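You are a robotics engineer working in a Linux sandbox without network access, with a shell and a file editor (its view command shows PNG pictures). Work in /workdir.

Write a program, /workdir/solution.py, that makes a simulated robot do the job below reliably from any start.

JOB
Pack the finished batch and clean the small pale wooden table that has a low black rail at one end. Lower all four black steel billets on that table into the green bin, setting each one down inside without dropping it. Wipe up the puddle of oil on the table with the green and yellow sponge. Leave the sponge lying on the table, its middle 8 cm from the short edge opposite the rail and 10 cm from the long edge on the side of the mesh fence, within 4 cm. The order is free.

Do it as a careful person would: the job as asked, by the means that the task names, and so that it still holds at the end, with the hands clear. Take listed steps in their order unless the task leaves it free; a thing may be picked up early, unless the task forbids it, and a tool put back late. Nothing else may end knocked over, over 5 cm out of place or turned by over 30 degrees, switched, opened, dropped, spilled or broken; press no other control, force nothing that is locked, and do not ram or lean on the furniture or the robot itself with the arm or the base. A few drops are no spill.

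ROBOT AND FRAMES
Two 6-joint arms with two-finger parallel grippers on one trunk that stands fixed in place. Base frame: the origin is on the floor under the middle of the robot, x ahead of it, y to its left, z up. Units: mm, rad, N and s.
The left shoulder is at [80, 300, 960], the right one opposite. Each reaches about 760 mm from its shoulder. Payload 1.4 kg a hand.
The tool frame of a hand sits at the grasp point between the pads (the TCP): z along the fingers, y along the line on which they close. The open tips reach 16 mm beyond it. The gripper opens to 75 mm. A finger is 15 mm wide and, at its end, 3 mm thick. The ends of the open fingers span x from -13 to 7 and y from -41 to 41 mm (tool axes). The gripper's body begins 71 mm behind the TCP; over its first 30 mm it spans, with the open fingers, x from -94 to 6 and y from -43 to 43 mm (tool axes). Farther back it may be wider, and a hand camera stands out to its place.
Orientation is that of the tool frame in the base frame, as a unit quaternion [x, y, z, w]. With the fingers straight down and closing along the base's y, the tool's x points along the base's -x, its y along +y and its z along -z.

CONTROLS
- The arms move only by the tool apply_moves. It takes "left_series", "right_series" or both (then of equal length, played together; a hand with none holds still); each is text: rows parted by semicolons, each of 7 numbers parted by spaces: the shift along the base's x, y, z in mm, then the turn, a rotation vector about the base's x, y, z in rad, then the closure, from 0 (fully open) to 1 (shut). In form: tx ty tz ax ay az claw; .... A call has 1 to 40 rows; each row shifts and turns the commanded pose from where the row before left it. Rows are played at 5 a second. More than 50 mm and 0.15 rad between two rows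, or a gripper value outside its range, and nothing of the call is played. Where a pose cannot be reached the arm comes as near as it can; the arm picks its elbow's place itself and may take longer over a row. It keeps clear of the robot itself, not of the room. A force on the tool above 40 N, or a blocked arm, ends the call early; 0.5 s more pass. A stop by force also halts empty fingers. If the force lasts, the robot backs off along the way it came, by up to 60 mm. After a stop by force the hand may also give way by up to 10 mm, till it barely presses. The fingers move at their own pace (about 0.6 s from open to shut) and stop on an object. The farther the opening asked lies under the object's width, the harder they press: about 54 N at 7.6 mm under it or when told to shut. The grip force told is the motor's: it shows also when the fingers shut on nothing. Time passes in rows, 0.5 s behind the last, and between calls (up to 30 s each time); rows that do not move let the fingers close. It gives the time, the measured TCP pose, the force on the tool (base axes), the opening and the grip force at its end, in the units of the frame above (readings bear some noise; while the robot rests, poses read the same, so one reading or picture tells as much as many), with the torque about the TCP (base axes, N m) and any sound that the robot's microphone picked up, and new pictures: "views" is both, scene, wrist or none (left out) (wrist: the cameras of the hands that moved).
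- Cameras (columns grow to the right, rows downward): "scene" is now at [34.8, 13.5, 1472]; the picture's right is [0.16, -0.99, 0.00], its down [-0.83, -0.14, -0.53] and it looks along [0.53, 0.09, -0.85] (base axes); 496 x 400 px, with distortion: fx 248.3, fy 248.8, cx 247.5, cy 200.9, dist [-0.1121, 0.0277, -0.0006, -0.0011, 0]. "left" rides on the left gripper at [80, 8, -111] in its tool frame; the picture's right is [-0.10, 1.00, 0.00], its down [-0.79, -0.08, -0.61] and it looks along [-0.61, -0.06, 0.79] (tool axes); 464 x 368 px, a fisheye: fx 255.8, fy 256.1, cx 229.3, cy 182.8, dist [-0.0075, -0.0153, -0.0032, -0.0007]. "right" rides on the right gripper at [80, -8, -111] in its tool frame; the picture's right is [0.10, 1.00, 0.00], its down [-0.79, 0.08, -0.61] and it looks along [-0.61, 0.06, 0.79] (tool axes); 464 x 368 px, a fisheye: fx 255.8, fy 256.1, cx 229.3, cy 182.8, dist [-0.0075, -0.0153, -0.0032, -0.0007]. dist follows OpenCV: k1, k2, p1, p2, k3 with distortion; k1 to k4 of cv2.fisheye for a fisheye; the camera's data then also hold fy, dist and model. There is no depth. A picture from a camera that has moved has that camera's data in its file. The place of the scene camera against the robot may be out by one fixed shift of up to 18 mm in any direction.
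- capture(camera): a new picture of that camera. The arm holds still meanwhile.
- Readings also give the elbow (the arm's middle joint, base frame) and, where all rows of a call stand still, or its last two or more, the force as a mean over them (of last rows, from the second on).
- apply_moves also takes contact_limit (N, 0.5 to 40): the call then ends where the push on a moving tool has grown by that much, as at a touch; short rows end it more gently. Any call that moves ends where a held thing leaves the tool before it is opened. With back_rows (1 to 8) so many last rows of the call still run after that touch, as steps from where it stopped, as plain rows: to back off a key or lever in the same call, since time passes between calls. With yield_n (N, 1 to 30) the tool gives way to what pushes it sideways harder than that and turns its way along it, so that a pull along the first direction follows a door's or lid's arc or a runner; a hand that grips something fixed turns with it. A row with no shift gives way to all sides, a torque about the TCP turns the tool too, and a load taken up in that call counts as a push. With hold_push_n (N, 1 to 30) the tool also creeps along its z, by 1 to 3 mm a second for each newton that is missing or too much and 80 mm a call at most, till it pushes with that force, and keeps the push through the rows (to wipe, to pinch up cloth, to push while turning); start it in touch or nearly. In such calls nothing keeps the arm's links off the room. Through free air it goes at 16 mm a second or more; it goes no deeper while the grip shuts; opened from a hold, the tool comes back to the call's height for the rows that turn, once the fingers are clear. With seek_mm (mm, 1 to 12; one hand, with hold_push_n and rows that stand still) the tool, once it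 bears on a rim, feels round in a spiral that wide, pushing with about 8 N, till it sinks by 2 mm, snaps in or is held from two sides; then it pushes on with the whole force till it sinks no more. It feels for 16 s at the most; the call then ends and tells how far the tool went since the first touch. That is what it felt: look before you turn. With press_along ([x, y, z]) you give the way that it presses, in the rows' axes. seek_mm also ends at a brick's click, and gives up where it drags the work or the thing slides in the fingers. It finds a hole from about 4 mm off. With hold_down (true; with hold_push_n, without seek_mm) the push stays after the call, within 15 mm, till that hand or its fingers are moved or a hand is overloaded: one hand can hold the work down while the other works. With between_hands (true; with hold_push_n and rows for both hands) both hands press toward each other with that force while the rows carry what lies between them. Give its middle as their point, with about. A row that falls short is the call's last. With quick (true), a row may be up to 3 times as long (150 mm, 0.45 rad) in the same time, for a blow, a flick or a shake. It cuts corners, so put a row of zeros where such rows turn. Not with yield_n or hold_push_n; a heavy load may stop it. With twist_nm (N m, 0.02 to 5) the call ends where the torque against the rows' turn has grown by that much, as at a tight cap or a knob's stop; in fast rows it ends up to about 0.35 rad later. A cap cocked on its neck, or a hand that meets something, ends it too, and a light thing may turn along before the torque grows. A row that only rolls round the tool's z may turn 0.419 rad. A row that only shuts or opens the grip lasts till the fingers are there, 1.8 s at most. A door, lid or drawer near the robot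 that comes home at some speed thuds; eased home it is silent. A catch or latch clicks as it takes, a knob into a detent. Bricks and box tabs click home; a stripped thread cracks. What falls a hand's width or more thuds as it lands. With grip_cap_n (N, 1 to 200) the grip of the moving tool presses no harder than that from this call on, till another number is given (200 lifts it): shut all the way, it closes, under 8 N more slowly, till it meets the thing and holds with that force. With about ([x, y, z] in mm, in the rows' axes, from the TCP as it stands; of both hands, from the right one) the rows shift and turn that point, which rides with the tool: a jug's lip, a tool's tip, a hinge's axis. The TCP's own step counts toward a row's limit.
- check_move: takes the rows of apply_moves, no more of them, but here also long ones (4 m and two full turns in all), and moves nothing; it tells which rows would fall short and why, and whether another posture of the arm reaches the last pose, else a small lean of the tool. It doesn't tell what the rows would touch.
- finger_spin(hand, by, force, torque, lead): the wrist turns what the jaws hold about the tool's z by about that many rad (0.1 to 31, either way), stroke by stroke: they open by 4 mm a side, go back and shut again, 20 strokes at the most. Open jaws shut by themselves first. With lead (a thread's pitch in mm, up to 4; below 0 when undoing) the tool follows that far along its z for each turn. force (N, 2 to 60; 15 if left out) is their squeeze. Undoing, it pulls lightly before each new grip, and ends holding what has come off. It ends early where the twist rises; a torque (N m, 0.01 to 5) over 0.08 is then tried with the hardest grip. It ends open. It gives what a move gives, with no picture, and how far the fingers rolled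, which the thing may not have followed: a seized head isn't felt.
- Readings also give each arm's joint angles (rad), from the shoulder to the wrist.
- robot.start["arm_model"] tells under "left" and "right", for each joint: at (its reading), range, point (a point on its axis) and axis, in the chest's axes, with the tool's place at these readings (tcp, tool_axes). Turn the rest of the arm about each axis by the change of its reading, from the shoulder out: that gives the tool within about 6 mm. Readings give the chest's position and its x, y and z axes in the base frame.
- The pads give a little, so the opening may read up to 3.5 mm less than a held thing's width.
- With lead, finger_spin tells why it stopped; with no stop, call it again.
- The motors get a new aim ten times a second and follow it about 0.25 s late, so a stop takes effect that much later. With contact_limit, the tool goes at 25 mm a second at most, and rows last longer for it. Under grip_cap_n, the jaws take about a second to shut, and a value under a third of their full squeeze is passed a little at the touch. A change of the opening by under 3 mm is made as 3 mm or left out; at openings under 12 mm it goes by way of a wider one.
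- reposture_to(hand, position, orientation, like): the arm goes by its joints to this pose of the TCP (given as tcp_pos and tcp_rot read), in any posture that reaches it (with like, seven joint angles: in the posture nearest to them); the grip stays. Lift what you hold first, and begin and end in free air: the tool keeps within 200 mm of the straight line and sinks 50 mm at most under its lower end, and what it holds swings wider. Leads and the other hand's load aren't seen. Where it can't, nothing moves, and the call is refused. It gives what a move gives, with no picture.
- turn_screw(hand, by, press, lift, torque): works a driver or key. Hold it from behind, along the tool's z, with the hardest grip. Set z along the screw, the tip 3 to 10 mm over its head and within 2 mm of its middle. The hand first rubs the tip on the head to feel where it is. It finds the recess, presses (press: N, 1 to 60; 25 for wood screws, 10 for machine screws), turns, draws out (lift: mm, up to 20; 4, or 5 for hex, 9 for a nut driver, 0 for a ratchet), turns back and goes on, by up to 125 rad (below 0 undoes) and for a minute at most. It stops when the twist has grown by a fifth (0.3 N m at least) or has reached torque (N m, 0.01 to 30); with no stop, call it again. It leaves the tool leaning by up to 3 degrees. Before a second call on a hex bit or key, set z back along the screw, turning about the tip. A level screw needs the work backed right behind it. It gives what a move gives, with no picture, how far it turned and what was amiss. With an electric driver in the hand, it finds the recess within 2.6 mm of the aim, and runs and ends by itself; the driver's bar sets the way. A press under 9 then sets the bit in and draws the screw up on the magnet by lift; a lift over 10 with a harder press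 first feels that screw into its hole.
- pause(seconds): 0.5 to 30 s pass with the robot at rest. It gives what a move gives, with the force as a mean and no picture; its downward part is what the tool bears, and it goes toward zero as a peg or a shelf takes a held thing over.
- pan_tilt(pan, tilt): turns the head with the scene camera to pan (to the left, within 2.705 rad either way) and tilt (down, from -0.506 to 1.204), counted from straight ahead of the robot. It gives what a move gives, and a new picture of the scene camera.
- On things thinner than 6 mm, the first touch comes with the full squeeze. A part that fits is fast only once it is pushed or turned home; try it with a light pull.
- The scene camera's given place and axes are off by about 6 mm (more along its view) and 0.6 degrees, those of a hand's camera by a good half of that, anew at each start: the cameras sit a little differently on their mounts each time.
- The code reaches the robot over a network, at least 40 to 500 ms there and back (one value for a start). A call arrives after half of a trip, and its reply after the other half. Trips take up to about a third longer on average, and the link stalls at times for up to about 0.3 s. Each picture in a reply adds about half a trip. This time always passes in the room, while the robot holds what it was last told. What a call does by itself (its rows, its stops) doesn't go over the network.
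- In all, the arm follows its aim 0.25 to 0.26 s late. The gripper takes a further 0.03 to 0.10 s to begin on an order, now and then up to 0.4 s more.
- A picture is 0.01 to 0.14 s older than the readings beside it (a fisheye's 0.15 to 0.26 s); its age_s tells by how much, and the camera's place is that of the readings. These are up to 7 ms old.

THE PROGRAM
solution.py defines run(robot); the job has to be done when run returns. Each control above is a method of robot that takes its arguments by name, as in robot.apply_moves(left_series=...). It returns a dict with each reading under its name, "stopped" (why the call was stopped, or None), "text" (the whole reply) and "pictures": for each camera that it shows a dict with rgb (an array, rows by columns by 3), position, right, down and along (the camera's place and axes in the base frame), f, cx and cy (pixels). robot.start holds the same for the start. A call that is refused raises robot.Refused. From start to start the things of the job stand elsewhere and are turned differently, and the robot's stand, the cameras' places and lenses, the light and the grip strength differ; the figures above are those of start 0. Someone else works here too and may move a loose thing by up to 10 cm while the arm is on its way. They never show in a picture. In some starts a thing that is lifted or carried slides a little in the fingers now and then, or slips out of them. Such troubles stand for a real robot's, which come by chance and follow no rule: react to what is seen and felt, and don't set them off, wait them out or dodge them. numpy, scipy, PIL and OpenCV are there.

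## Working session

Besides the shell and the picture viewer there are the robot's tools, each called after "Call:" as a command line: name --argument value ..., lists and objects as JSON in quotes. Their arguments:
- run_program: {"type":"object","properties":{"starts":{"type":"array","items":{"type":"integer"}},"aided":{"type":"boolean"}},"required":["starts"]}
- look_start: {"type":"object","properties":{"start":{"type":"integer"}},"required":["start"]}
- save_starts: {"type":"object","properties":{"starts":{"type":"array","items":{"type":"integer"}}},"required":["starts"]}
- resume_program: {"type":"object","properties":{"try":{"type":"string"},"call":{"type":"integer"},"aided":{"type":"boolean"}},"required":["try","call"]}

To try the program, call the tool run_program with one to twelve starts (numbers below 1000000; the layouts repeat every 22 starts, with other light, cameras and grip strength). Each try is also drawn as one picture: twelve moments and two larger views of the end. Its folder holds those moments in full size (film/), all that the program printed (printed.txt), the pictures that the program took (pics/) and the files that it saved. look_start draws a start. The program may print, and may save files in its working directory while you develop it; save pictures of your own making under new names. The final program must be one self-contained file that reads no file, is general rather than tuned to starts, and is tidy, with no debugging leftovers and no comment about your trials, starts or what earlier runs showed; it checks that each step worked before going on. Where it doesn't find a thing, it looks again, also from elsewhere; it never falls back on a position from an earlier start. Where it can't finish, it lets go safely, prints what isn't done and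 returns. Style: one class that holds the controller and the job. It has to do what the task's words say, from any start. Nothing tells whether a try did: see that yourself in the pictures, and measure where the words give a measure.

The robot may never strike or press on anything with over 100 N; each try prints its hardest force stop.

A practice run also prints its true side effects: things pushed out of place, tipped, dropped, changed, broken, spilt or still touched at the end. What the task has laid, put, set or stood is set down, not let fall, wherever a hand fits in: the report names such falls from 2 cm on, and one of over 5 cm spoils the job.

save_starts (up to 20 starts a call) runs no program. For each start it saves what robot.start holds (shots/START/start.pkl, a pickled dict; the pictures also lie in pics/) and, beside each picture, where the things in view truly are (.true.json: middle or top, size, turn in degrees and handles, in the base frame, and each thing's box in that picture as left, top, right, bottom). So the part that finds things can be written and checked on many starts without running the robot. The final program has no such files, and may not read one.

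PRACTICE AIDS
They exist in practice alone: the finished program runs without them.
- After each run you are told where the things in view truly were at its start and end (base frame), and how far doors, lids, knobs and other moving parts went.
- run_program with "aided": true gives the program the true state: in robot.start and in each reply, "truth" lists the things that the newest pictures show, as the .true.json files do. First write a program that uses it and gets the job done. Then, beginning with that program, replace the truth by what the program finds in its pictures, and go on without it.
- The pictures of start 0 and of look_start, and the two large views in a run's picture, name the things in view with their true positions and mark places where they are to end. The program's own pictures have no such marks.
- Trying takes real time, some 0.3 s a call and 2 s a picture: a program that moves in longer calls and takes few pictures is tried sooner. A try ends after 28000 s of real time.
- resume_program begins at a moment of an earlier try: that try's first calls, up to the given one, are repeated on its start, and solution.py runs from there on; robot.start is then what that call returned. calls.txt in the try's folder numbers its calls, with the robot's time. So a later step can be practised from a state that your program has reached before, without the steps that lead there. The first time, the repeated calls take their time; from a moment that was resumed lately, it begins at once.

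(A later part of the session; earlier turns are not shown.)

```bash
cd /workdir && cat src/a_geometry.py src/d_job.py
```

```text
from collections import Counter
from copy import copy
from itertools import combinations, product
from types import SimpleNamespace as Record

import cv2
import numpy as np
from scipy.linalg import block_diag
from scipy.spatial import ConvexHull
from scipy.spatial.transform import Rotation

# Sizes in mm.  The table's frame: origin at the corner of its top that lies opposite the rail
# and on the fence's side, x toward the rail, y away from the fence, z up.  A thing's frame:
# origin in the middle of its foot, x along its length (the bin's toward its low wall).
TABLE = np.array([453.0, 348.5])
TABLE_HEIGHT = 720.0
BIN_INSIDE, BIN_FLOOR, BIN_RIM = np.array([109.0, 67.0]), 4.0, 124.6
SIZES = {"billet": np.array([98.0, 32.2, 32.6]), "sponge": np.array([94.4, 64.0, 30.5])}
SPONGE_GOAL = np.array([80.0, 100.0])
SPOTS = np.stack(np.meshgrid(*(np.arange(8, size - 6, 2.0) for size in TABLE), 0, indexing="ij"), -1)[:, :, 0]
FULL_OPENING = 75.0
PAD_MIDDLE = (-2.0, 0.0, 7.0)
GRIP_POINT = {"billet": (4.0, 0.0, 20.0), "sponge": (0.0, 0.0, 20.0)}
WEIGHT = {"billet": 7.7, "sponge": 0.0}
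SPREAD = {"billet": 54.0, "sponge": FULL_OPENING}
SQUEEZE = {"billet": 0.0, "sponge": 38.0}
GRIPPED = {"billet": 32.5, "sponge": 39.0}
RELEASE = {"billet": 45.0, "sponge": FULL_OPENING}
PITCHES = np.radians(np.arange(0, 49, 4))
BERTH = np.array([53.0, 28.5])
ENOUGH_ROOM, PICK_RESERVE = 0.5, 2.0
ELBOW, EASY_POSTURE = 2, np.array([0.0, 0.6, 1.4, 0.9, 1.57, 0.0])
# An arm's bias: what its six joints read too little (rad), then a shift of the whole arm.
BIAS_DOUBT = np.diag(np.square([0.03] * 6 + [12.0] * 3))
# How far (rad) friction makes each joint trail its command, and the joints' stiffness (N mm / rad).
FRICTION = np.array([0.003, 0.010, 0.006, 0.004, 0.004, 0.004])
STIFFNESS = np.array([80e3, 80e3, 80e3, 10e3, 10e3, 10e3])
# The plane of the base frame behind which the robot lets no part of a hand go at table height.
TRUNK_FRONT = 170.0
NOTHING, PALE, DARK, GREEN, YELLOW, SHEEN = range(6)
# How far (pixels) outlines are sought in each round of a fit.
NARROW, MEDIUM, WIDE = (6, 4, 3, 3), (16, 10, 6, 4, 3, 3), (40, 25, 14, 8, 4, 3, 3)
STEADY = np.zeros((6, 6))
SCENE_DOUBT = np.diag(np.square([15, 15, 15, 0.02, 0.02, 0.05]))
TRAVEL_HEIGHT = 185.0
VIEWPOINT = (70.0, 174.0)
COUNTS = {"bin": 1, "sponge": 1, "billet": 4}
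WIPING_PUSH, WIPING_ROUNDS, WIPING_MARGIN, DRAG = 6.0, 3, 10.0, 0.6
# Half the length and width of the part of the pinched sponge that surely wipes.
WIPED = np.array([32.0, 5.0])
PATIENCE = 6


# ---------------------------------------------------------------- frames and solids

def frame(place=(0, 0, 0), turn=(0, 0, 0)):
    """A 4 x 4 pose from a place and a rotation vector or matrix."""
    pose = np.eye(4)
    turn = np.array(turn, float)
    pose[:3, :3] = turn if turn.ndim == 2 else Rotation.from_rotvec(turn).as_matrix()
    pose[:3, 3] = place
    return pose


def flat(x, y, yaw, z=0.0):
    return frame((x, y, z), (0, 0, yaw))


def raised(pose, lift):
    return frame((0, 0, lift)) @ pose


def yaw_of(pose):
    return np.arctan2(pose[1, 0], pose[0, 0])


def carry(pose, points):
    return np.asarray(points, float) @ pose[:3, :3].T + pose[:3, 3]


def inverse(pose):
    return frame(-pose[:3, :3].T @ pose[:3, 3], pose[:3, :3].T)


def gap(start, goal):
    """Shift and rotation vector, in the outer frame, that take one pose to another."""
    turn = Rotation.from_matrix(goal[:3, :3] @ start[:3, :3].T).as_rotvec()
    return np.r_[goal[:3, 3] - start[:3, 3], turn]


def apart(start, goal):
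    """How far two poses are apart in mm, a turn counting as at 80 mm from its axis."""
    way = gap(start, goal)
    return max(np.linalg.norm(way[:3]), 80 * np.linalg.norm(way[3:]))


def nudged(pose, step):
    """The opposite of gap."""
    return frame(pose[:3, 3] + step[:3], Rotation.from_rotvec(step[3:]).as_matrix() @ pose[:3, :3])


def unit(vectors):
    return vectors / (np.linalg.norm(vectors, axis=-1, keepdims=True) + 1e-12)


def solid(corners, colour, spacing=4.0):
    """A convex solid: its faces, and points along its edges with the two faces that meet there."""
    corners = np.array(corners, float)
    faces = np.unique(ConvexHull(corners).equations.round(5), axis=0)
    on_face = abs(corners @ faces[:, :3].T + faces[:, 3]) < 0.05
    rows = []
    for a, b in combinations(range(len(faces)), 2):
        ends = corners[on_face[:, a] & on_face[:, b]]
        if len(ends) == 2:
            count = max(1, round(np.linalg.norm(ends[1] - ends[0]) / spacing))
            step = (ends[1] - ends[0]) / count
            rows += [(ends[0] + (k + 0.5) * step, step, faces[a, :3], faces[b, :3])
                     for k in range(count)]
    return Record(corners=corners, faces=faces, edges=np.array(rows), colour=colour)


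def box(xs, ys, zs, colour):
    return solid(list(product(xs, ys, zs)), colour)


def rounded(half_a, half_b, radius):
    """The outline of a rectangle with rounded corners."""
    return [(sa * (half_a - radius + radius * np.cos(t)), sb * (half_b - radius + radius * np.sin(t)))
            for sa, sb, t in product((-1, 1), (-1, 1), np.radians([11, 45, 79]))]


def table_solids():
    """The top, which runs on unbroken beneath the rail, and the rail, of which only the lower edge is sharp."""
    top = box((0, TABLE[0] + 100), (0, TABLE[1]), (-0.5, 0), PALE)
    rail = box((TABLE[0], TABLE[0] + 17), (0, TABLE[1]), (20, 32), DARK)
    top.edges = top.edges[top.edges[:, 0, 0] < TABLE[0]]
    rail.edges = rail.edges[rail.edges[:, 0, 2] < 20.5]
    return [top, rail]


def bin_solids():
    x, y = BIN_INSIDE
    parts = [box((-x, x), (-y, y), (BIN_FLOOR - 0.1, BIN_FLOOR), SHEEN)]
    walls = [[(-113.4, 70.3, 0), (-x, 70.3, 0), (-114.6, 75, BIN_RIM), (-x, 75, BIN_RIM)],
             [(x, 70.3, 0), (112.3, 70.3, 0), (113, 70.3, 68.4), (117, 70.3, 68.4)]]
    parts += [solid([(a, side * b, c) for a, b, c in wall for side in (-1, 1)], GREEN) for wall in walls]
    flank = [*product((-113.4, 112.3), (y, 70.3), [0]), *product((-114.6, 117), (71, 75), [BIN_RIM])]
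    flange = [*product((110.7, 114.2), (62.4, 71.7), [60]), *product((113, 116.5), (64.7, 74), [BIN_RIM])]
    return parts + [solid(np.multiply(part, (1, side, 1)), GREEN)
                    for part in (flank, flange) for side in (-1, 1)]


def finger_solids(opening):
    """The two fingers in the tool's frame, from sections (z, back, front, thickness)."""
    sections = [(15, -3.2, 5.5, 3), (10.9, -9.3, 5.6, 3.7), (-10.7, -24.8, 6.1, 6.9), (-60, -95, 7.1, 26.1)]
    return [solid([(x, side * (opening / 2 + y), z) for z, back, front, thickness in part
                   for x in (back, front) for y in (0, thickness)], DARK, 2.5)
            for side in (-1, 1) for part in (sections[:3], sections[2:])]


SHAPES = {
    "table": table_solids(),
    "bin": bin_solids(),
    "billet": [solid([(end, k * a, 16.5 + k * b) for a, b in rounded(16.05, 16.05, 5.7)
                      for end, k in ((-49.3, 0.61), (-37.6, 1), (46.9, 1))], DARK)],
    "sponge": [solid([(a, b, z) for a, b in rounded(47.2, 32, 7.5) for z in heights], colour)
               for heights, colour in (((1.5, 25), YELLOW), ((25, 30.5), GREEN))],
    "fingers": finger_solids(FULL_OPENING),
}
# The rest of a hand in the tool's frame: body, motor, wrist, the camera's stalk, the camera.
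HAND = [box((-94, 7), (-43, 43), (-101, -60), DARK), box((-74, -14), (-30, 30), (-170, -101), DARK),
        box((-90, 5), (-45, 45), (-240, -170), DARK), box((-14, 70), (-15, 15), (-127, -118), DARK),
        solid([(x, y, z) for x, z in ((100, -122), (84, -102), (64, -118), (80, -138)) for y in (-22, 22)], DARK)]


def thing(kind, pose, doubt=(8.0, 8.0, 0.1), free=(0, 1, 5), held=False):
    """A thing with its pose, the three ways in which that may be off, and their covariance."""
    return Record(kind=kind, solids=SHAPES[kind], pose=pose, free=list(free), held=held,
                  doubt=np.diag(np.square(doubt)), shown=0.0, seen=0.0)


def weight_of(load):
    return WEIGHT[load.kind] if load else 0.0


def displace(item, step):
    """Moves a thing by a step in its three free ways."""
    twist = np.zeros(6)
    twist[item.free] = step
    item.pose = item.pose @ frame(twist[:3], twist[3:])


def cast(things, origin, rays):
    """Where rays first meet the things: distance, number of the thing (or -1) and colour."""
    depth = np.full(len(rays), np.inf)
    owner = np.full(len(rays), -1)
    colour = np.full(len(rays), NOTHING)
    for number, item in enumerate(things):
        start, way = carry(inverse(item.pose), origin), rays @ item.pose[:3, :3]
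        for part in item.solids:
            slope = way @ part.faces[:, :3].T + 1e-12
            reach = -(part.faces[:, :3] @ start + part.faces[:, 3]) / slope
            enter = np.where(slope < 0, reach, -np.inf).max(1)
            hit = (enter < np.where(slope > 0, reach, np.inf).min(1)) & (enter > 0) & (enter < depth)
            depth[hit], owner[hit], colour[hit] = enter[hit], number, part.colour
    return depth, owner, colour



# ---------------------------------------------------------------- the controller and the job

class PackAndClean:
    """Keeps a model of the table and of both hands in the table's frame, and works from it.

    A step that does not turn out as planned raises a RuntimeError; the hand is then freed,
    the table is looked over anew and the work goes on from what is seen."""

    def __init__(self, robot):
        self.robot = robot
        self.reading = robot.start
        self.arms = [make_arm(name, robot.start) for name in ("left", "right")]
        self.working = list(self.arms)
        self.stand = frame((0, 0, -TABLE_HEIGHT))
        self.head = None
        self.things = []
        self.oil = np.zeros(SPOTS.shape[:2], bool)
        self.oil_found = False

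    # ------------------------------------------------------------ moving

    def angles(self, arm):
        return np.array(self.reading[arm.name + "_joint angles"])[arm.joints]

    def tcp(self, arm):
        """Where the tool truly is, as far as is known."""
        poses, _ = forward(arm, self.angles(arm)[None] + arm.bias[:6])
        return frame(arm.bias[6:]) @ self.stand @ poses[0]

    def postures(self, arm, goals):
        """The joint readings that put the tool truly at these poses, and what is missing (mm)."""
        biased = copy(arm)
        biased.zero = arm.zero - arm.bias[:6]
        return backward(biased, inverse(frame(arm.bias[6:]) @ self.stand) @ np.array(goals))

    def holding(self, arm):
        return self.reading[arm.name + "_opening"] > 12 and self.reading[arm.name + "_grasp_force"] > 1.2

    def send(self, arm, steps):
        closure = 1 - arm.opening / FULL_OPENING
        rows = ";".join(" ".join(f"{value:.4f}" for value in (*step, closure)) for step in steps)
        self.reading = self.robot.apply_moves(**{arm.name + "_series": rows})

    def play(self, arm, steps):
        """Plays steps (shift and turn in the base frame) and checks that the load stays.

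        Tells whether they ran to their end: a load that only gives in the fingers cuts them short."""
        for first in range(0, len(steps), 40):
            self.send(arm, steps[first:first + 40])
            trouble = "out of reach" if "out of reach" in self.reading["text"] else self.reading["stopped"]
            if arm.load and self.holding(arm):
                arm.load.pose = self.tcp(arm) @ arm.grip
            elif arm.load:
                trouble, arm.load = f"the {arm.load.kind} slipped out", None
            if trouble:
                arm.lag, arm.bearing = np.zeros(6), weight_of(arm.load)
                if arm.load and "left the tool" in trouble:
                    return False
                raise RuntimeError(f"{arm.name} hand: {trouble}")
        return True

    def follow(self, arm, path, bearing):
        """Plays a path, each joint led by its friction and by what it gives under weight and drag."""
        angles = np.r_[[self.angles(arm)], self.postures(arm, path)[0]]
        weights = np.interp(range(len(angles)), (0, 4), (arm.bearing, bearing))
        friction = FRICTION * (1 + abs(bearing) / 20)
        lags = [arm.lag]
        for change in np.diff(angles, axis=0):
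            lags.append(np.clip(lags[-1] + 5 * change, -friction, friction))
        heading = np.pad(np.diff(np.array(path)[:, :2, 3], axis=0), ((1, 1), (0, 0)))
        heading /= np.maximum(np.linalg.norm(heading, axis=1, keepdims=True), 1.5)
        forces = np.c_[DRAG * heading * np.maximum(-weights, 0)[:, None], weights]
        give = (forces[:, None] @ forward(arm, angles)[1][:, :3])[:, 0] / STIFFNESS
        poses, _ = forward(arm, angles + lags + give)
        steps = []
        for step in map(gap, poses, poses[1:]):
            parts = int(max(np.linalg.norm(step[:3]) / 48, np.linalg.norm(step[3:]) / 0.14)) + 1
            steps += [step / parts] * parts
        if not self.play(arm, steps + [np.zeros(6)]):
            return False
        arm.lag = np.clip(lags[-1] + 0.5 * (angles[-1] - self.angles(arm)), -friction, friction)
        arm.bearing = bearing
        return True

    def go(self, arm, *goals, pace=30.0, bearing=None):
        """Moves the tool along straight lines, by at most pace mm a row.

        bearing (N, below zero to press down) changes the weight that the hand bears from now on."""
        for _ in range(4):
            path = [self.tcp(arm)]
            for goal in goals:
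                way = gap(path[-1], goal)
                rows = 1.6 * max(np.linalg.norm(way[:3]) / pace, np.linalg.norm(way[3:]) / 0.12)
                phases = np.linspace(0, np.pi, max(int(rows), 4) + 2)[1:]
                path += line(path[-1], goal, (1 - np.cos(phases)) / 2)
            if self.follow(arm, path[1:], arm.bearing if bearing is None else bearing):
                return
        raise RuntimeError(f"{arm.name} hand: its load keeps sliding")

    def rest(self, arm):
        """Waits till the arm stands still, since a picture is older than the readings."""
        for _ in range(4):
            before = self.tcp(arm)
            self.play(arm, np.zeros((1, 6)))
            if apart(before, self.tcp(arm)) < 1.5:
                break

    def settle(self, arm, goal):
        """Takes out what the soft joints left over."""
        for _ in range(2):
            if apart(self.tcp(arm), goal) > 3:
                self.go(arm, goal, pace=5)

    def lower(self, arm, goal):
        """Goes straight down to a goal, after lining up above it."""
        above = raised(goal, self.tcp(arm)[2, 3] - goal[2, 3])
        if apart(self.tcp(arm), above) > 3:
            self.go(arm, raised(above, -4), pace=5)
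        for _ in range(2):
            self.go(arm, goal, pace=10)
            if self.tcp(arm)[2, 3] < goal[2, 3] + 7:
                return
        raise RuntimeError(f"{arm.name} hand: it met something on its way down")

    def lift(self, arm):
        """Rises clear of the ground with whatever the hand holds, and takes a look."""
        self.go(arm, raised(self.tcp(arm), 45), pace=10, bearing=weight_of(arm.load))
        self.look(arm)

    def travel(self, arm, goal):
        """Goes across to the goal: low where the way is clear, else above everything on the table."""
        here = self.tcp(arm)
        ends = [raised(pose, max(here[2, 3], goal[2, 3]) - pose[2, 3]) for pose in (here, goal)]
        way = np.array(line(*ends, np.linspace(0, 1, 20)))
        points = hand_points(FULL_OPENING)
        if arm.load:
            points = np.r_[points, carry(arm.grip, block_points(arm.load.kind))]
        unwinding = np.linalg.norm(gap(here, goal)[3:]) > 1.9
        if unwinding or not over_table(way, 0).all() or clearances(way, points, self.things).min() < 8:
            ends = [raised(pose, max(0, TRAVEL_HEIGHT - pose[2, 3])) for pose in ends]
        first, last = ([end] if end[2, 3] > pose[2, 3] + 8 else [] for end, pose in zip(ends, (here, goal)))
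        between = [viewpoint(*VIEWPOINT)] if unwinding else []
        self.go(arm, *first, *between, *last, goal, pace=30 if arm.load else 42)

    def set_opening(self, arm, opening):
        """Moves the fingers alone.  A soft thing that gives way ends the call early, which does no harm."""
        arm.opening = min(opening, FULL_OPENING)
        for _ in range(3):
            self.send(arm, np.zeros((4, 6)))
            if not self.reading["stopped"]:
                break
        return self.reading[arm.name + "_opening"]

    def loosen(self, arm):
        """Opens the fingers till they are clear of whatever is between them."""
        for _ in range(6):
            pressing = self.holding(arm)
            self.set_opening(arm, max(arm.opening, self.reading[arm.name + "_opening"]) + 12)
            if not pressing:
                break

    def park(self, but=None):
        """Takes the hands out of the way, beside the table."""
        for arm in [arm for arm in self.working if arm is not but]:
            middle = carry(inverse(self.stand), (*TABLE / 2, 0))[1] if self.things else 0
            aside = max(320, arm.side * middle + 360 * bool(self.things))
            self.travel(arm, self.stand @ frame((320, arm.side * aside, TABLE_HEIGHT + 220), (0, np.pi, 0)))
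            self.working = [other for other in self.working if other is not arm]

    # ------------------------------------------------------------ seeing

    def known(self, kind):
        return [item for item in self.things if item.kind == kind]

    def besides(self, *items):
        return [other for other in self.things if not any(other is item for item in items)]

    def lacking(self, kind):
        held = [arm for arm in self.arms if arm.load and arm.load.kind == kind]
        return COUNTS[kind] - len(self.known(kind) + held)

    def packed(self, item):
        return item.kind == "billet" and any(lies_in(item.pose, container) for container in self.known("bin"))

    def update_things(self, view, camera_doubt, held=()):
        """Fits camera and things to a view, and looks anew for those that are not where they were."""
        for item in self.things[1:]:
            item.doubt = item.doubt + np.diag(np.square([0.7, 0.7, 0.007]))
        things = self.things + list(held)
        fit = best_alignment(view, things, camera_doubt)
        for item, fitted in sorted(zip(self.things[1:], fit.things[1:]), key=lambda pair: pair[1].seen):
            if not in_doubt(fitted, 0.8):
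                continue
            rival = discover(fit.view, item.kind, [other for other in fit.things if other is not fitted])
            if rival and rival.seen > fitted.seen + 0.15:
                self.relocate(item, rival.pose)
                fit = best_alignment(view, things, camera_doubt)
        if fit.seen < 0.35:
            raise RuntimeError("the picture does not show what was expected")
        for item, fitted in zip(things, fit.things):
            vars(item).update(vars(fitted))
        self.things[1:] = [item for item in self.things[1:]
                           if not in_doubt(item, 0.3) or item.kind == "bin" or self.packed(item)]
        for kind in COUNTS:
            while self.lacking(kind) and (item := discover(fit.view, kind, self.things)):
                self.things.append(item)
        return fit

    def relocate(self, item, pose):
        """Puts a thing where it was found anew, with what is packed in it."""
        if item.kind == "sponge" and pose[:3, 0] @ item.pose[:3, 0] < 0:
            pose = pose @ flat(0, 0, np.pi)
        riders = [other for other in self.things if item.kind == "bin" and self.packed(other)]
        shift = pose @ inverse(item.pose)
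        for moved in riders + [item]:
            vars(moved).update(vars(thing(moved.kind, shift @ moved.pose)))

    def update_oil(self, view):
        if not self.lacking("bin") and not self.lacking("sponge"):
            oily, shown = find_oil(view, self.things)
            self.oil[shown] = oily[shown]
            self.oil_found |= self.oil.any()

    def find_the_table(self):
        """Turns the head till it sees the table with the bin, and finds where the robot stands against it."""
        self.park()
        for pan, tilt in ((0, 1.0), (0, 0.8), (0.5, 0.9), (-0.5, 0.9)):
            self.reading = self.robot.pan_tilt(pan=pan, tilt=tilt)
            picture = self.reading["pictures"]["scene"]
            view = make_view(picture, camera_pose(picture))
            sort_colours(view, table_white(view, []))
            view.pose = inverse(find_table(view)) @ view.pose
            self.things = [thing("table", np.eye(4), (0, 0, 0))]
            sort_colours(view, table_white(view, self.things))
            for _ in range(2):
                if self.tried(self.update_things, view, SCENE_DOUBT):
                    view = best_alignment(view, self.things, SCENE_DOUBT).view
            if self.known("bin") and self.things[0].seen > 0.6:
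                stand = view.pose @ inverse(camera_pose(picture))
                middle = np.r_[TABLE / 2, 0]
                self.stand = frame(middle, (0, 0, yaw_of(stand))) @ frame(-carry(inverse(stand), middle))
                self.head = view.pose
                self.update_oil(view)
                return
        self.things = []
        raise RuntimeError("the table with the green bin was not found")

    def survey(self):
        """Looks over the whole table with the head's camera, the hands out of the way."""
        self.park()
        view = make_view(self.robot.capture(camera="scene")["pictures"]["scene"], self.head)
        sort_colours(view, table_white(view, self.things))
        self.update_oil(self.update_things(view, SCENE_DOUBT).view)

    def look(self, arm):
        """Takes a picture with a hand's camera; corrects the things, the grip and the arm's bias."""
        self.rest(arm)
        picture = self.robot.capture(camera=arm.name)["pictures"][arm.name]
        opening = self.reading[arm.name + "_opening"]
        tcp = self.tcp(arm)
        view = make_view(picture, tcp @ arm.mount)
        margin = 5 + int(2 * np.sqrt(arm.mount_doubt.max()))
        bare = view.clear * (1 - cover(view, [([box((-100, 8), (-70, 70), (-140, -52), DARK)], tcp)], margin))
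        view.clear = bare * (1 - cover(view, [(finger_solids(opening), tcp)], margin))
        held = []
        if arm.load and arm.load.kind == "billet":
            held = [thing("billet", tcp @ arm.grip, (1, 1, 0.015), (0, 2, 4), held=True)]
        elif arm.load:
            view.clear *= 1 - cover(view, [(arm.load.solids, tcp @ arm.grip)], 2 * margin)
        if arm.white is None:
            arm.white = table_white(view, self.things)
        sort_colours(view, arm.white)

        angles = self.angles(arm)
        drift = np.r_[0.004 + 0.02 * abs(angles - arm.last_look), 1, 1, 1]
        arm.doubt, arm.last_look = arm.doubt + np.diag(drift ** 2), angles
        jacobian = forward(arm, angles[None] + arm.bias[:6])[1][0]
        shifts, turns = self.stand[:3, :3] @ jacobian.reshape(2, 3, 6)
        shifts = shifts + np.cross(turns.T, view.pose[:3, 3] - tcp[:3, 3]).T
        effect = np.block([[shifts, np.eye(3)], [turns, np.zeros((3, 3))]])
        expected = effect @ arm.doubt @ effect.T
        fit = self.update_things(view, expected, held)
        if arm.mount_doubt.max() > 0.4 and opening > FULL_OPENING - 2:
            self.calibrate(arm, fit.view, bare)
        gain = arm.doubt @ effect.T @ np.linalg.inv(expected)
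        arm.bias = arm.bias + gain @ gap(tcp @ arm.mount, fit.view.pose)
        arm.doubt = arm.doubt - gain @ (expected - fit.camera_doubt) @ gain.T
        if held and in_doubt(held[0], 0.75):
            self.refit_grip(arm, fit.view, held[0])
        if arm.load:
            arm.load.pose = self.tcp(arm) @ arm.grip
        return fit.view

    def refit_grip(self, arm, view, held):
        """Finds where the held billet has slid to in the fingers."""
        loose = thing(held.kind, held.pose, (6, 6, 0.15), held.free, held=True)
        loose = best_alignment(view, self.things + [loose], STEADY).things[-1]
        if loose.seen > max(0.75, held.seen + 0.25) and loose.shown > 0.7 * held.shown:
            arm.grip = arm.mount @ inverse(view.pose) @ loose.pose

    def calibrate(self, arm, view, clear):
        """Finds the camera's place on the hand from the outlines of the open fingers."""
        view = copy(view)
        view.clear = clear
        fingers = thing("fingers", view.pose @ inverse(arm.mount), free=(0, 1, 2))
        fingers.doubt = arm.mount_doubt
        fingers = best_alignment(view, self.things + [fingers], STEADY).things[-1]
        if fingers.seen > 0.7:
            arm.mount, arm.mount_doubt = inverse(fingers.pose) @ view.pose, fingers.doubt

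    def overview(self, arm, x, y):
        """Looks down on the table from this place, or from as near to it as the arm reaches."""
        self.park(but=arm)
        self.working = [arm]
        poses = [viewpoint(at, y) for at in np.linspace(x, VIEWPOINT[0], 8)]
        arm.opening = FULL_OPENING
        self.travel(arm, poses[(self.postures(arm, poses)[1] < 0.5).argmax()])
        view = self.look(arm)
        if not self.oil_found:
            self.update_oil(view)

    def search(self):
        """Looks from several places with both hands, which also shows how each arm is off."""
        for arm in reversed(self.arms):
            self.overview(arm, *VIEWPOINT)
            self.overview(arm, 120, VIEWPOINT[1] + 70 * arm.side)
            if any(map(self.lacking, COUNTS)) or not self.oil_found:
                self.overview(arm, 220, VIEWPOINT[1] + 90 * arm.side)
```

```bash
cd /workdir && cat src/e_plan.py src/f_work.py
```

```text
    # ------------------------------------------------------------ planning

    def ease(self, arm, places, grips, opening, things, margin=0.0):
        """The room (mm) that the hand has with a thing at each place in each grip.

        It counts the things around, the robot's trunk and the end of the arm's reach."""
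        poses = (np.array(places)[:, None] @ np.linalg.inv(grips)).reshape(-1, 4, 4)
        lifted = poses.copy()
        lifted[:, 2, 3] = BIN_RIM
        angles, missing = self.postures(arm, np.r_[poses, lifted])
        ease = (40 * (angles[:, ELBOW] - 0.58) - 5 * missing).reshape(2, -1).min(0)
        rows = np.flatnonzero(ease > -1)
        if len(rows):
            points = hand_points(opening)
            as_read = forward(arm, angles[rows])[0]
            trunk = (as_read[:, 0, :3] @ points.T).min(1) + as_read[:, 0, 3] - TRUNK_FRONT
            rooms = clearances(poses[rows], points, things) - margin
            ease[rows] = tightest(np.r_[rooms, [ease[rows], trunk]])
        return np.minimum(ease, 15).reshape(len(places), len(grips))

    def picking(self, item, grips):
        """The ease of taking a thing where it lies, for each arm and grip."""
        return np.array([self.ease(arm, [item.pose], grips, SPREAD[item.kind], self.besides(item))[0]
                         for arm in self.arms])

    def berths(self):
        """Groups of places for the next billet in the bin, each with what it would rest on; the best first."""
        container = self.known("bin")[0]
        corners = sorted((container.pose @ flat(*(BERTH * signs), 0, BIN_FLOOR) for signs in product((1, -1), (1, -1))),
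                         key=lambda pose: -carry(inverse(self.stand), pose[:3, 3])[0])
        for corner in corners:
            yield [(corner @ flat(x, y, 0), 0.4 * np.hypot(x, y)) for x, y in product((0, -4, 4), (0, -3, 3))], ()
        yield [(container.pose @ flat(x, y, 0, BIN_FLOOR), 0)
               for x, y in product(np.linspace(-54, 54, 7), np.linspace(-32, 32, 5))], ()
        for pair in combinations(filter(self.packed, self.things), 2):
            x, y, z = carry(inverse(pair[0].pose), pair[1].pose[:3, 3])
            if abs(x) < 25 and abs(y) < 65 and abs(z) < 10:
                yield [(pair[0].pose @ flat(x / 2 + shift, y / 2, 0, SIZES["billet"][2]), 0)
                       for shift in range(-15, 16, 5)], pair

    def berthing(self, arm, berth, grips, tilts=(0,)):
        """For each grip, the ease of the best place in a group of berths, and that place."""
        group, support = berth
        things = self.besides(*support)
        container = self.known("bin")[0]
        options = []
        for (pose, cost), room in zip(group, tightest(clearances([pose for pose, _ in group], block_points("billet"), things))):
            inward = np.sign(pose[:3, 1] @ (pose[:3, 3] - container.pose[:3, 3]))
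            leans = np.radians((0,) if support else (0, 8, 12, 16)) * inward
            options += [(tipped(pose, lean, tilt) @ flat(0, 0, turn), room, cost + 15 * abs(tilt))
                        for lean, tilt, turn in product(leans, tilts, (0, np.pi)) if room > 1]
        if not options:
            return np.full(len(grips), -np.inf), [None] * len(grips)
        places, rooms, costs = map(np.array, zip(*options))
        ease = self.ease(arm, places, grips, RELEASE["billet"], things)
        ease = tightest(np.array(np.broadcast_arrays(ease, rooms[:, None]))) - costs[:, None]
        return ease.max(0), places[ease.argmax(0)]

    def free_places(self, item, wish):
        """The clear and dry places for a thing on the table that come nearest to a wish, and their costs."""
        xs, ys = (np.arange(at % 35, size, 35) for at, size in zip(wish[:2, 3], TABLE))
        places = np.array([flat(x, y, yaw_of(wish) + turn)
                           for x, y, turn in product(xs, ys, np.radians(np.arange(0, 360, 45)))])
        wet = np.linalg.norm(places[:, None, :3, 3] - SPOTS[self.oil][::5], axis=2).min(1, initial=np.inf) < 65
        places = places[over_table(places, 50) & ~wet]
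        places = places[clearances(places, block_points(item.kind), self.besides(item)).min(0) > 10]
        costs = 0.02 * np.linalg.norm(places[:, :2, 3] - wish[:2, 3], axis=1) + abs(places[:, :3, 0] @ wish[:3, 1])
        best = np.argsort(costs)[:120]
        return places[best], costs[best]

    def laying(self, arm, item, wish, grips):
        """For each grip, the merit of the best free place near a wish, and that place."""
        places, costs = self.free_places(item, wish)
        ease = self.ease(arm, places, grips, RELEASE[item.kind], self.besides(item))
        merit = np.where(ease > ENOUGH_ROOM, 10 + np.minimum(ease, 5) - costs[:, None], -np.inf)
        return merit.max(0), places[merit.argmax(0)]

    def wiping(self, arm, grips):
        """For each grip, the ease of the best round over the largest patch of oil, and that round."""
        _, labels = cv2.connectedComponents(self.oil.astype(np.uint8))
        patch = SPOTS[labels == np.bincount(labels[self.oil]).argmax()]
        ways = list(product(np.radians(np.arange(0, 360, 15)), ((0, 0), (1, 0), (-1, 0), (0, 1), (0, -1))))
        rounds = np.array([round_over(patch, yaw, slide) for yaw, slide in ways])
        places, things = rounds.reshape(-1, 4, 4), self.besides(*self.known("sponge"))
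        room = clearances(places, block_points("sponge"), things).min(0) - 100 * ~over_table(places, 15)
        ease = self.ease(arm, places, grips, GRIPPED["sponge"], things, WIPING_MARGIN)
        ease = np.minimum(ease, room[:, None] - WIPING_MARGIN).reshape(len(rounds), 4, len(grips)).min(1)
        ease *= np.array([0.2 if any(slide) else 1 for _, slide in ways])[:, None]
        return ease.max(0), rounds[ease.argmax(0)]

    def plan_billet(self, billets):
        """Arm, billet and grip for the next move, and a place on the table to grip it anew if need be."""
        grips = grips_on("billet")
        picking = np.array([self.picking(item, grips) for item in billets])
        for berth in self.berths():
            placing = np.array([np.tile(self.berthing(arm, berth, grips[:len(PITCHES)])[0], 2) for arm in self.arms])
            if placing.max() < ENOUGH_ROOM:
                continue
            direct = np.minimum(picking - PICK_RESERVE, placing) + 0.01 * picking
            number, hand, grip = np.unravel_index(direct.argmax(), direct.shape)
            if direct.max() > max(ENOUGH_ROOM, placing.max() - 1):
                return self.arms[hand], billets[number], grips[grip], None
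            for number in np.argsort(-direct.max((1, 2))):
                item = billets[number]
                places, costs = self.free_places(item, flat(*item.pose[:2, 3], yaw_of(self.known("bin")[0].pose)))
                there = np.stack([self.ease(arm, places, grips, SPREAD["billet"], self.besides(item))
                                  for arm in self.arms], 1)
                first = np.minimum(there, picking[number])
                then = np.minimum(there - PICK_RESERVE, placing) + 0.01 * there
                staged = np.minimum(first.max((1, 2)) - PICK_RESERVE, then.max((1, 2)))
                best = (staged + 0.2 * there[:, placing > placing.max() - 0.5].max(1) - costs).argmax()
                if staged[best] > max(ENOUGH_ROOM, direct.max() + 0.5):
                    liking = np.minimum(first[best], 7) + 0.01 * first[best] + (then[best].max(1) == then[best].max())[:, None]
                    hand, grip = np.unravel_index(liking.argmax(), liking.shape)
                    return self.arms[hand], item, grips[grip], places[best]
            if direct.max() > ENOUGH_ROOM:
                number, hand, grip = np.unravel_index(direct.argmax(), direct.shape)
                return self.arms[hand], billets[number], grips[grip], None
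        raise RuntimeError("no billet can be brought to a free place in the bin")

    # ------------------------------------------------------------ handling things

    def pick(self, arm, item, grip):
        """Takes a thing in this grip and lifts it clear of the table."""
        planned = item.pose
        if not any(arm is other for other in self.working):
            self.overview(arm, *VIEWPOINT)
        arm.opening = SPREAD[item.kind]
        for height in (100, 35, 0):
            goal = raised(item.pose @ inverse(grip), height)
            (self.travel if height == 100 else self.lower)(arm, goal)
            self.look(arm)
            if in_doubt(item, 0.3) or apart(item.pose, planned) > 12:
                raise RuntimeError(f"the {item.kind} is no longer where it was")
        self.settle(arm, item.pose @ inverse(grip))
        if abs(self.set_opening(arm, SQUEEZE[item.kind]) - GRIPPED[item.kind]) > 4 or not self.holding(arm):
            raise RuntimeError(f"the {item.kind} was not gripped")
        self.things = self.besides(item)
        lying = gap(grip, inverse(self.tcp(arm)) @ item.pose)
        arm.load, arm.grip = item, nudged(grip, lying * (1, 0, 1, 0, 1, 0))
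        self.lift(arm)

    def set_down(self, arm, ground, place, heights, level=0.0):
        """Lowers what the hand holds to a place in the frame of a thing, and lets go once it rests there."""
        def goal(height):
            return raised(ground.pose @ place @ inverse(arm.grip), height)

        planned, grip = ground.pose, arm.grip
        self.travel(arm, goal(heights[0]))
        for height in heights[1:]:
            self.look(arm)
            if in_doubt(ground, 0.4) or apart(ground.pose, planned) > 12:
                raise RuntimeError(f"the {ground.kind} is no longer where it was")
            if apart(arm.grip, grip) > 4:
                raise RuntimeError(f"the {arm.load.kind} has slid in the fingers")
            self.lower(arm, goal(height))
        self.go(arm, goal(-3), pace=5)
        self.go(arm, self.tcp(arm), bearing=-1.0)
        if abs(gap(goal(0), self.tcp(arm))[2]) > 8:
            raise RuntimeError(f"the {arm.load.kind} does not rest where it should")
        self.let_go(arm, level)

    def let_go(self, arm, height):
        item, arm.load = arm.load, None
        self.things.append(thing(item.kind, flat(*item.pose[:2, 3], yaw_of(item.pose), height), (2, 3, 0.03)))
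        self.set_opening(arm, RELEASE[item.kind])
        self.lift(arm)

    def stow(self, arm):
        """Sets the held billet down in the bin."""
        container = self.known("bin")[0]
        for berth in self.berths():
            (ease,), (place,) = self.berthing(arm, berth, arm.grip[None], np.radians((0, -5, 5)))
            if ease > ENOUGH_ROOM:
                level = BIN_FLOOR + SIZES["billet"][2] * bool(berth[1])
                self.set_down(arm, container, inverse(container.pose) @ place, (145, 80, 40, 8), level)
                return
        raise RuntimeError("the billet fits nowhere in this grip")

    def lay_down(self, arm, wish=None):
        """Sets what the hand holds down on the table, where it is wished or else close by."""
        wish = flat(*arm.load.pose[:2, 3], 0) if wish is None else wish
        (merit,), (place,) = self.laying(arm, arm.load, wish, arm.grip[None])
        if merit < 0:
            raise RuntimeError(f"there is no free place for the {arm.load.kind}")
        self.set_down(arm, self.things[0], place, (45, 8))

    def let_down(self, arm):
        """Lowers what the hand holds onto whatever is beneath it, and lets go."""
        if not over_table(arm.load.pose, 35):
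            self.travel(arm, viewpoint(*VIEWPOINT))
        height = np.inf
        while 10 < self.tcp(arm)[2, 3] < height - 4:
            height = self.tcp(arm)[2, 3]
            self.go(arm, raised(self.tcp(arm), -14), pace=5)
        self.let_go(arm, max(0, arm.load.pose[2, 3]))

    def rub(self, arm):
        """Presses the held sponge on the table and takes it round and round across the oil."""
        (ease,), (corners,) = self.wiping(arm, arm.grip[None])
        if ease < ENOUGH_ROOM:
            raise RuntimeError("the oil cannot be reached in this grip")
        corners = list(corners @ inverse(arm.grip))
        self.travel(arm, raised(corners[0], 45))
        self.look(arm)
        self.lower(arm, raised(corners[0], 5))
        self.go(arm, corners[0], bearing=-WIPING_PUSH)
        for _ in range(WIPING_ROUNDS):
            self.go(arm, *corners[1:], corners[0], pace=12)
        self.lift(arm)

    # ------------------------------------------------------------ the job

    def loose_billets(self):
        return [item for item in self.known("billet") if not self.packed(item)]

    def sponge_in_place(self):
        return any(np.linalg.norm(item.pose[:2, 3] - SPONGE_GOAL) < 15 for item in self.known("sponge"))

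    def pack_billet(self):
        arm, item, grip, stage = self.plan_billet(self.loose_billets())
        self.pick(arm, item, grip)
        if stage is None:
            self.stow(arm)
        else:
            self.set_down(arm, self.things[0], stage, (45, 8))

    def use_sponge(self):
        """Takes the sponge, wipes if there is oil and the grip allows it, and lays the sponge in its place."""
        if not self.known("sponge"):
            raise RuntimeError("the sponge is not in sight")
        sponge, grips = self.known("sponge")[0], grips_on("sponge")
        wish = flat(*SPONGE_GOAL, yaw_of(sponge.pose))
        ease = np.minimum(self.picking(sponge, grips),
                          [self.laying(arm, sponge, wish, grips)[0] for arm in self.arms])
        wiping = np.minimum(ease, [self.wiping(arm, grips)[0] for arm in self.arms] if self.oil.any() else 0)
        wipes = wiping.max() > ENOUGH_ROOM
        if wipes:
            ease = wiping
        elif self.oil.any():
            wish = flat(*SPONGE_GOAL, 0)
        if ease.max() < ENOUGH_ROOM:
            raise RuntimeError("the sponge cannot be gripped where it lies")
        hand, grip = np.unravel_index(ease.argmax(), ease.shape)
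        arm = self.arms[hand]
        self.pick(arm, sponge, grips[grip])
        if wipes:
            self.rub(arm)
        self.lay_down(arm, wish)
        self.survey()

    def chores(self):
        """The steps that are called for, the most urgent first, each with what is amiss."""
        if not self.things:
            return {self.find_the_table: "the table was not found, so nothing was packed or wiped"}
        unseen = [kind for kind in COUNTS if self.lacking(kind)] + ["oil"] * (not self.oil_found)
        amiss = {}
        if unseen or any(arm.white is None for arm in self.arms):
            amiss[self.search] = "not found: " + ", ".join(unseen or ["the hands' places"])
        if self.loose_billets():
            amiss[self.pack_billet] = f"{len(self.loose_billets())} of the billets still lie outside the bin"
        faults = ["oil is left on the table"] * bool(self.oil.any())
        faults += ["the sponge is not in its place"] * (not self.sponge_in_place())
        if faults:
            amiss[self.use_sponge] = " and ".join(faults)
        if self.working:
            amiss[self.survey] = "the hands are not clear of the table"
        return amiss

    def tried(self, step, *arguments):
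        """Whether a step went through."""
        try:
            step(*arguments)
        except (RuntimeError, self.robot.Refused) as setback:
            print(f"Setback: {setback}.")
            return False
        return True

    def recover(self):
        """Frees the hand in the best way that works, and looks at how things stand."""
        for arm in self.working:
            stows = [self.stow] * 2 if arm.load and arm.load.kind == "billet" else []
            for way in stows + [self.lay_down] * 2 + [self.let_down] * 2:
                if arm.load and self.tcp(arm)[2, 3] < TRAVEL_HEIGHT - 45:
                    self.tried(self.lift, arm)
                if arm.load:
                    self.tried(way, arm)
            if not arm.load:
                arm.bearing = 0.0
                self.tried(self.loosen, arm)
        if self.things:
            self.tried(self.survey)

    def work(self):
        """Does what is called for till nothing is left, or till a step has been tried often enough in vain."""
        attempts = Counter()
        while True:
            progress = sum(map(self.packed, self.things))
            step = next((step for step in self.chores() if attempts[step, progress] < PATIENCE), None)
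            if step is None:
                break
            attempts[step, progress] += 1
            if not self.tried(step):
                self.recover()
        self.tried(self.park)
        for fault in self.chores().values():
            print(f"Not done: {fault}.")
```

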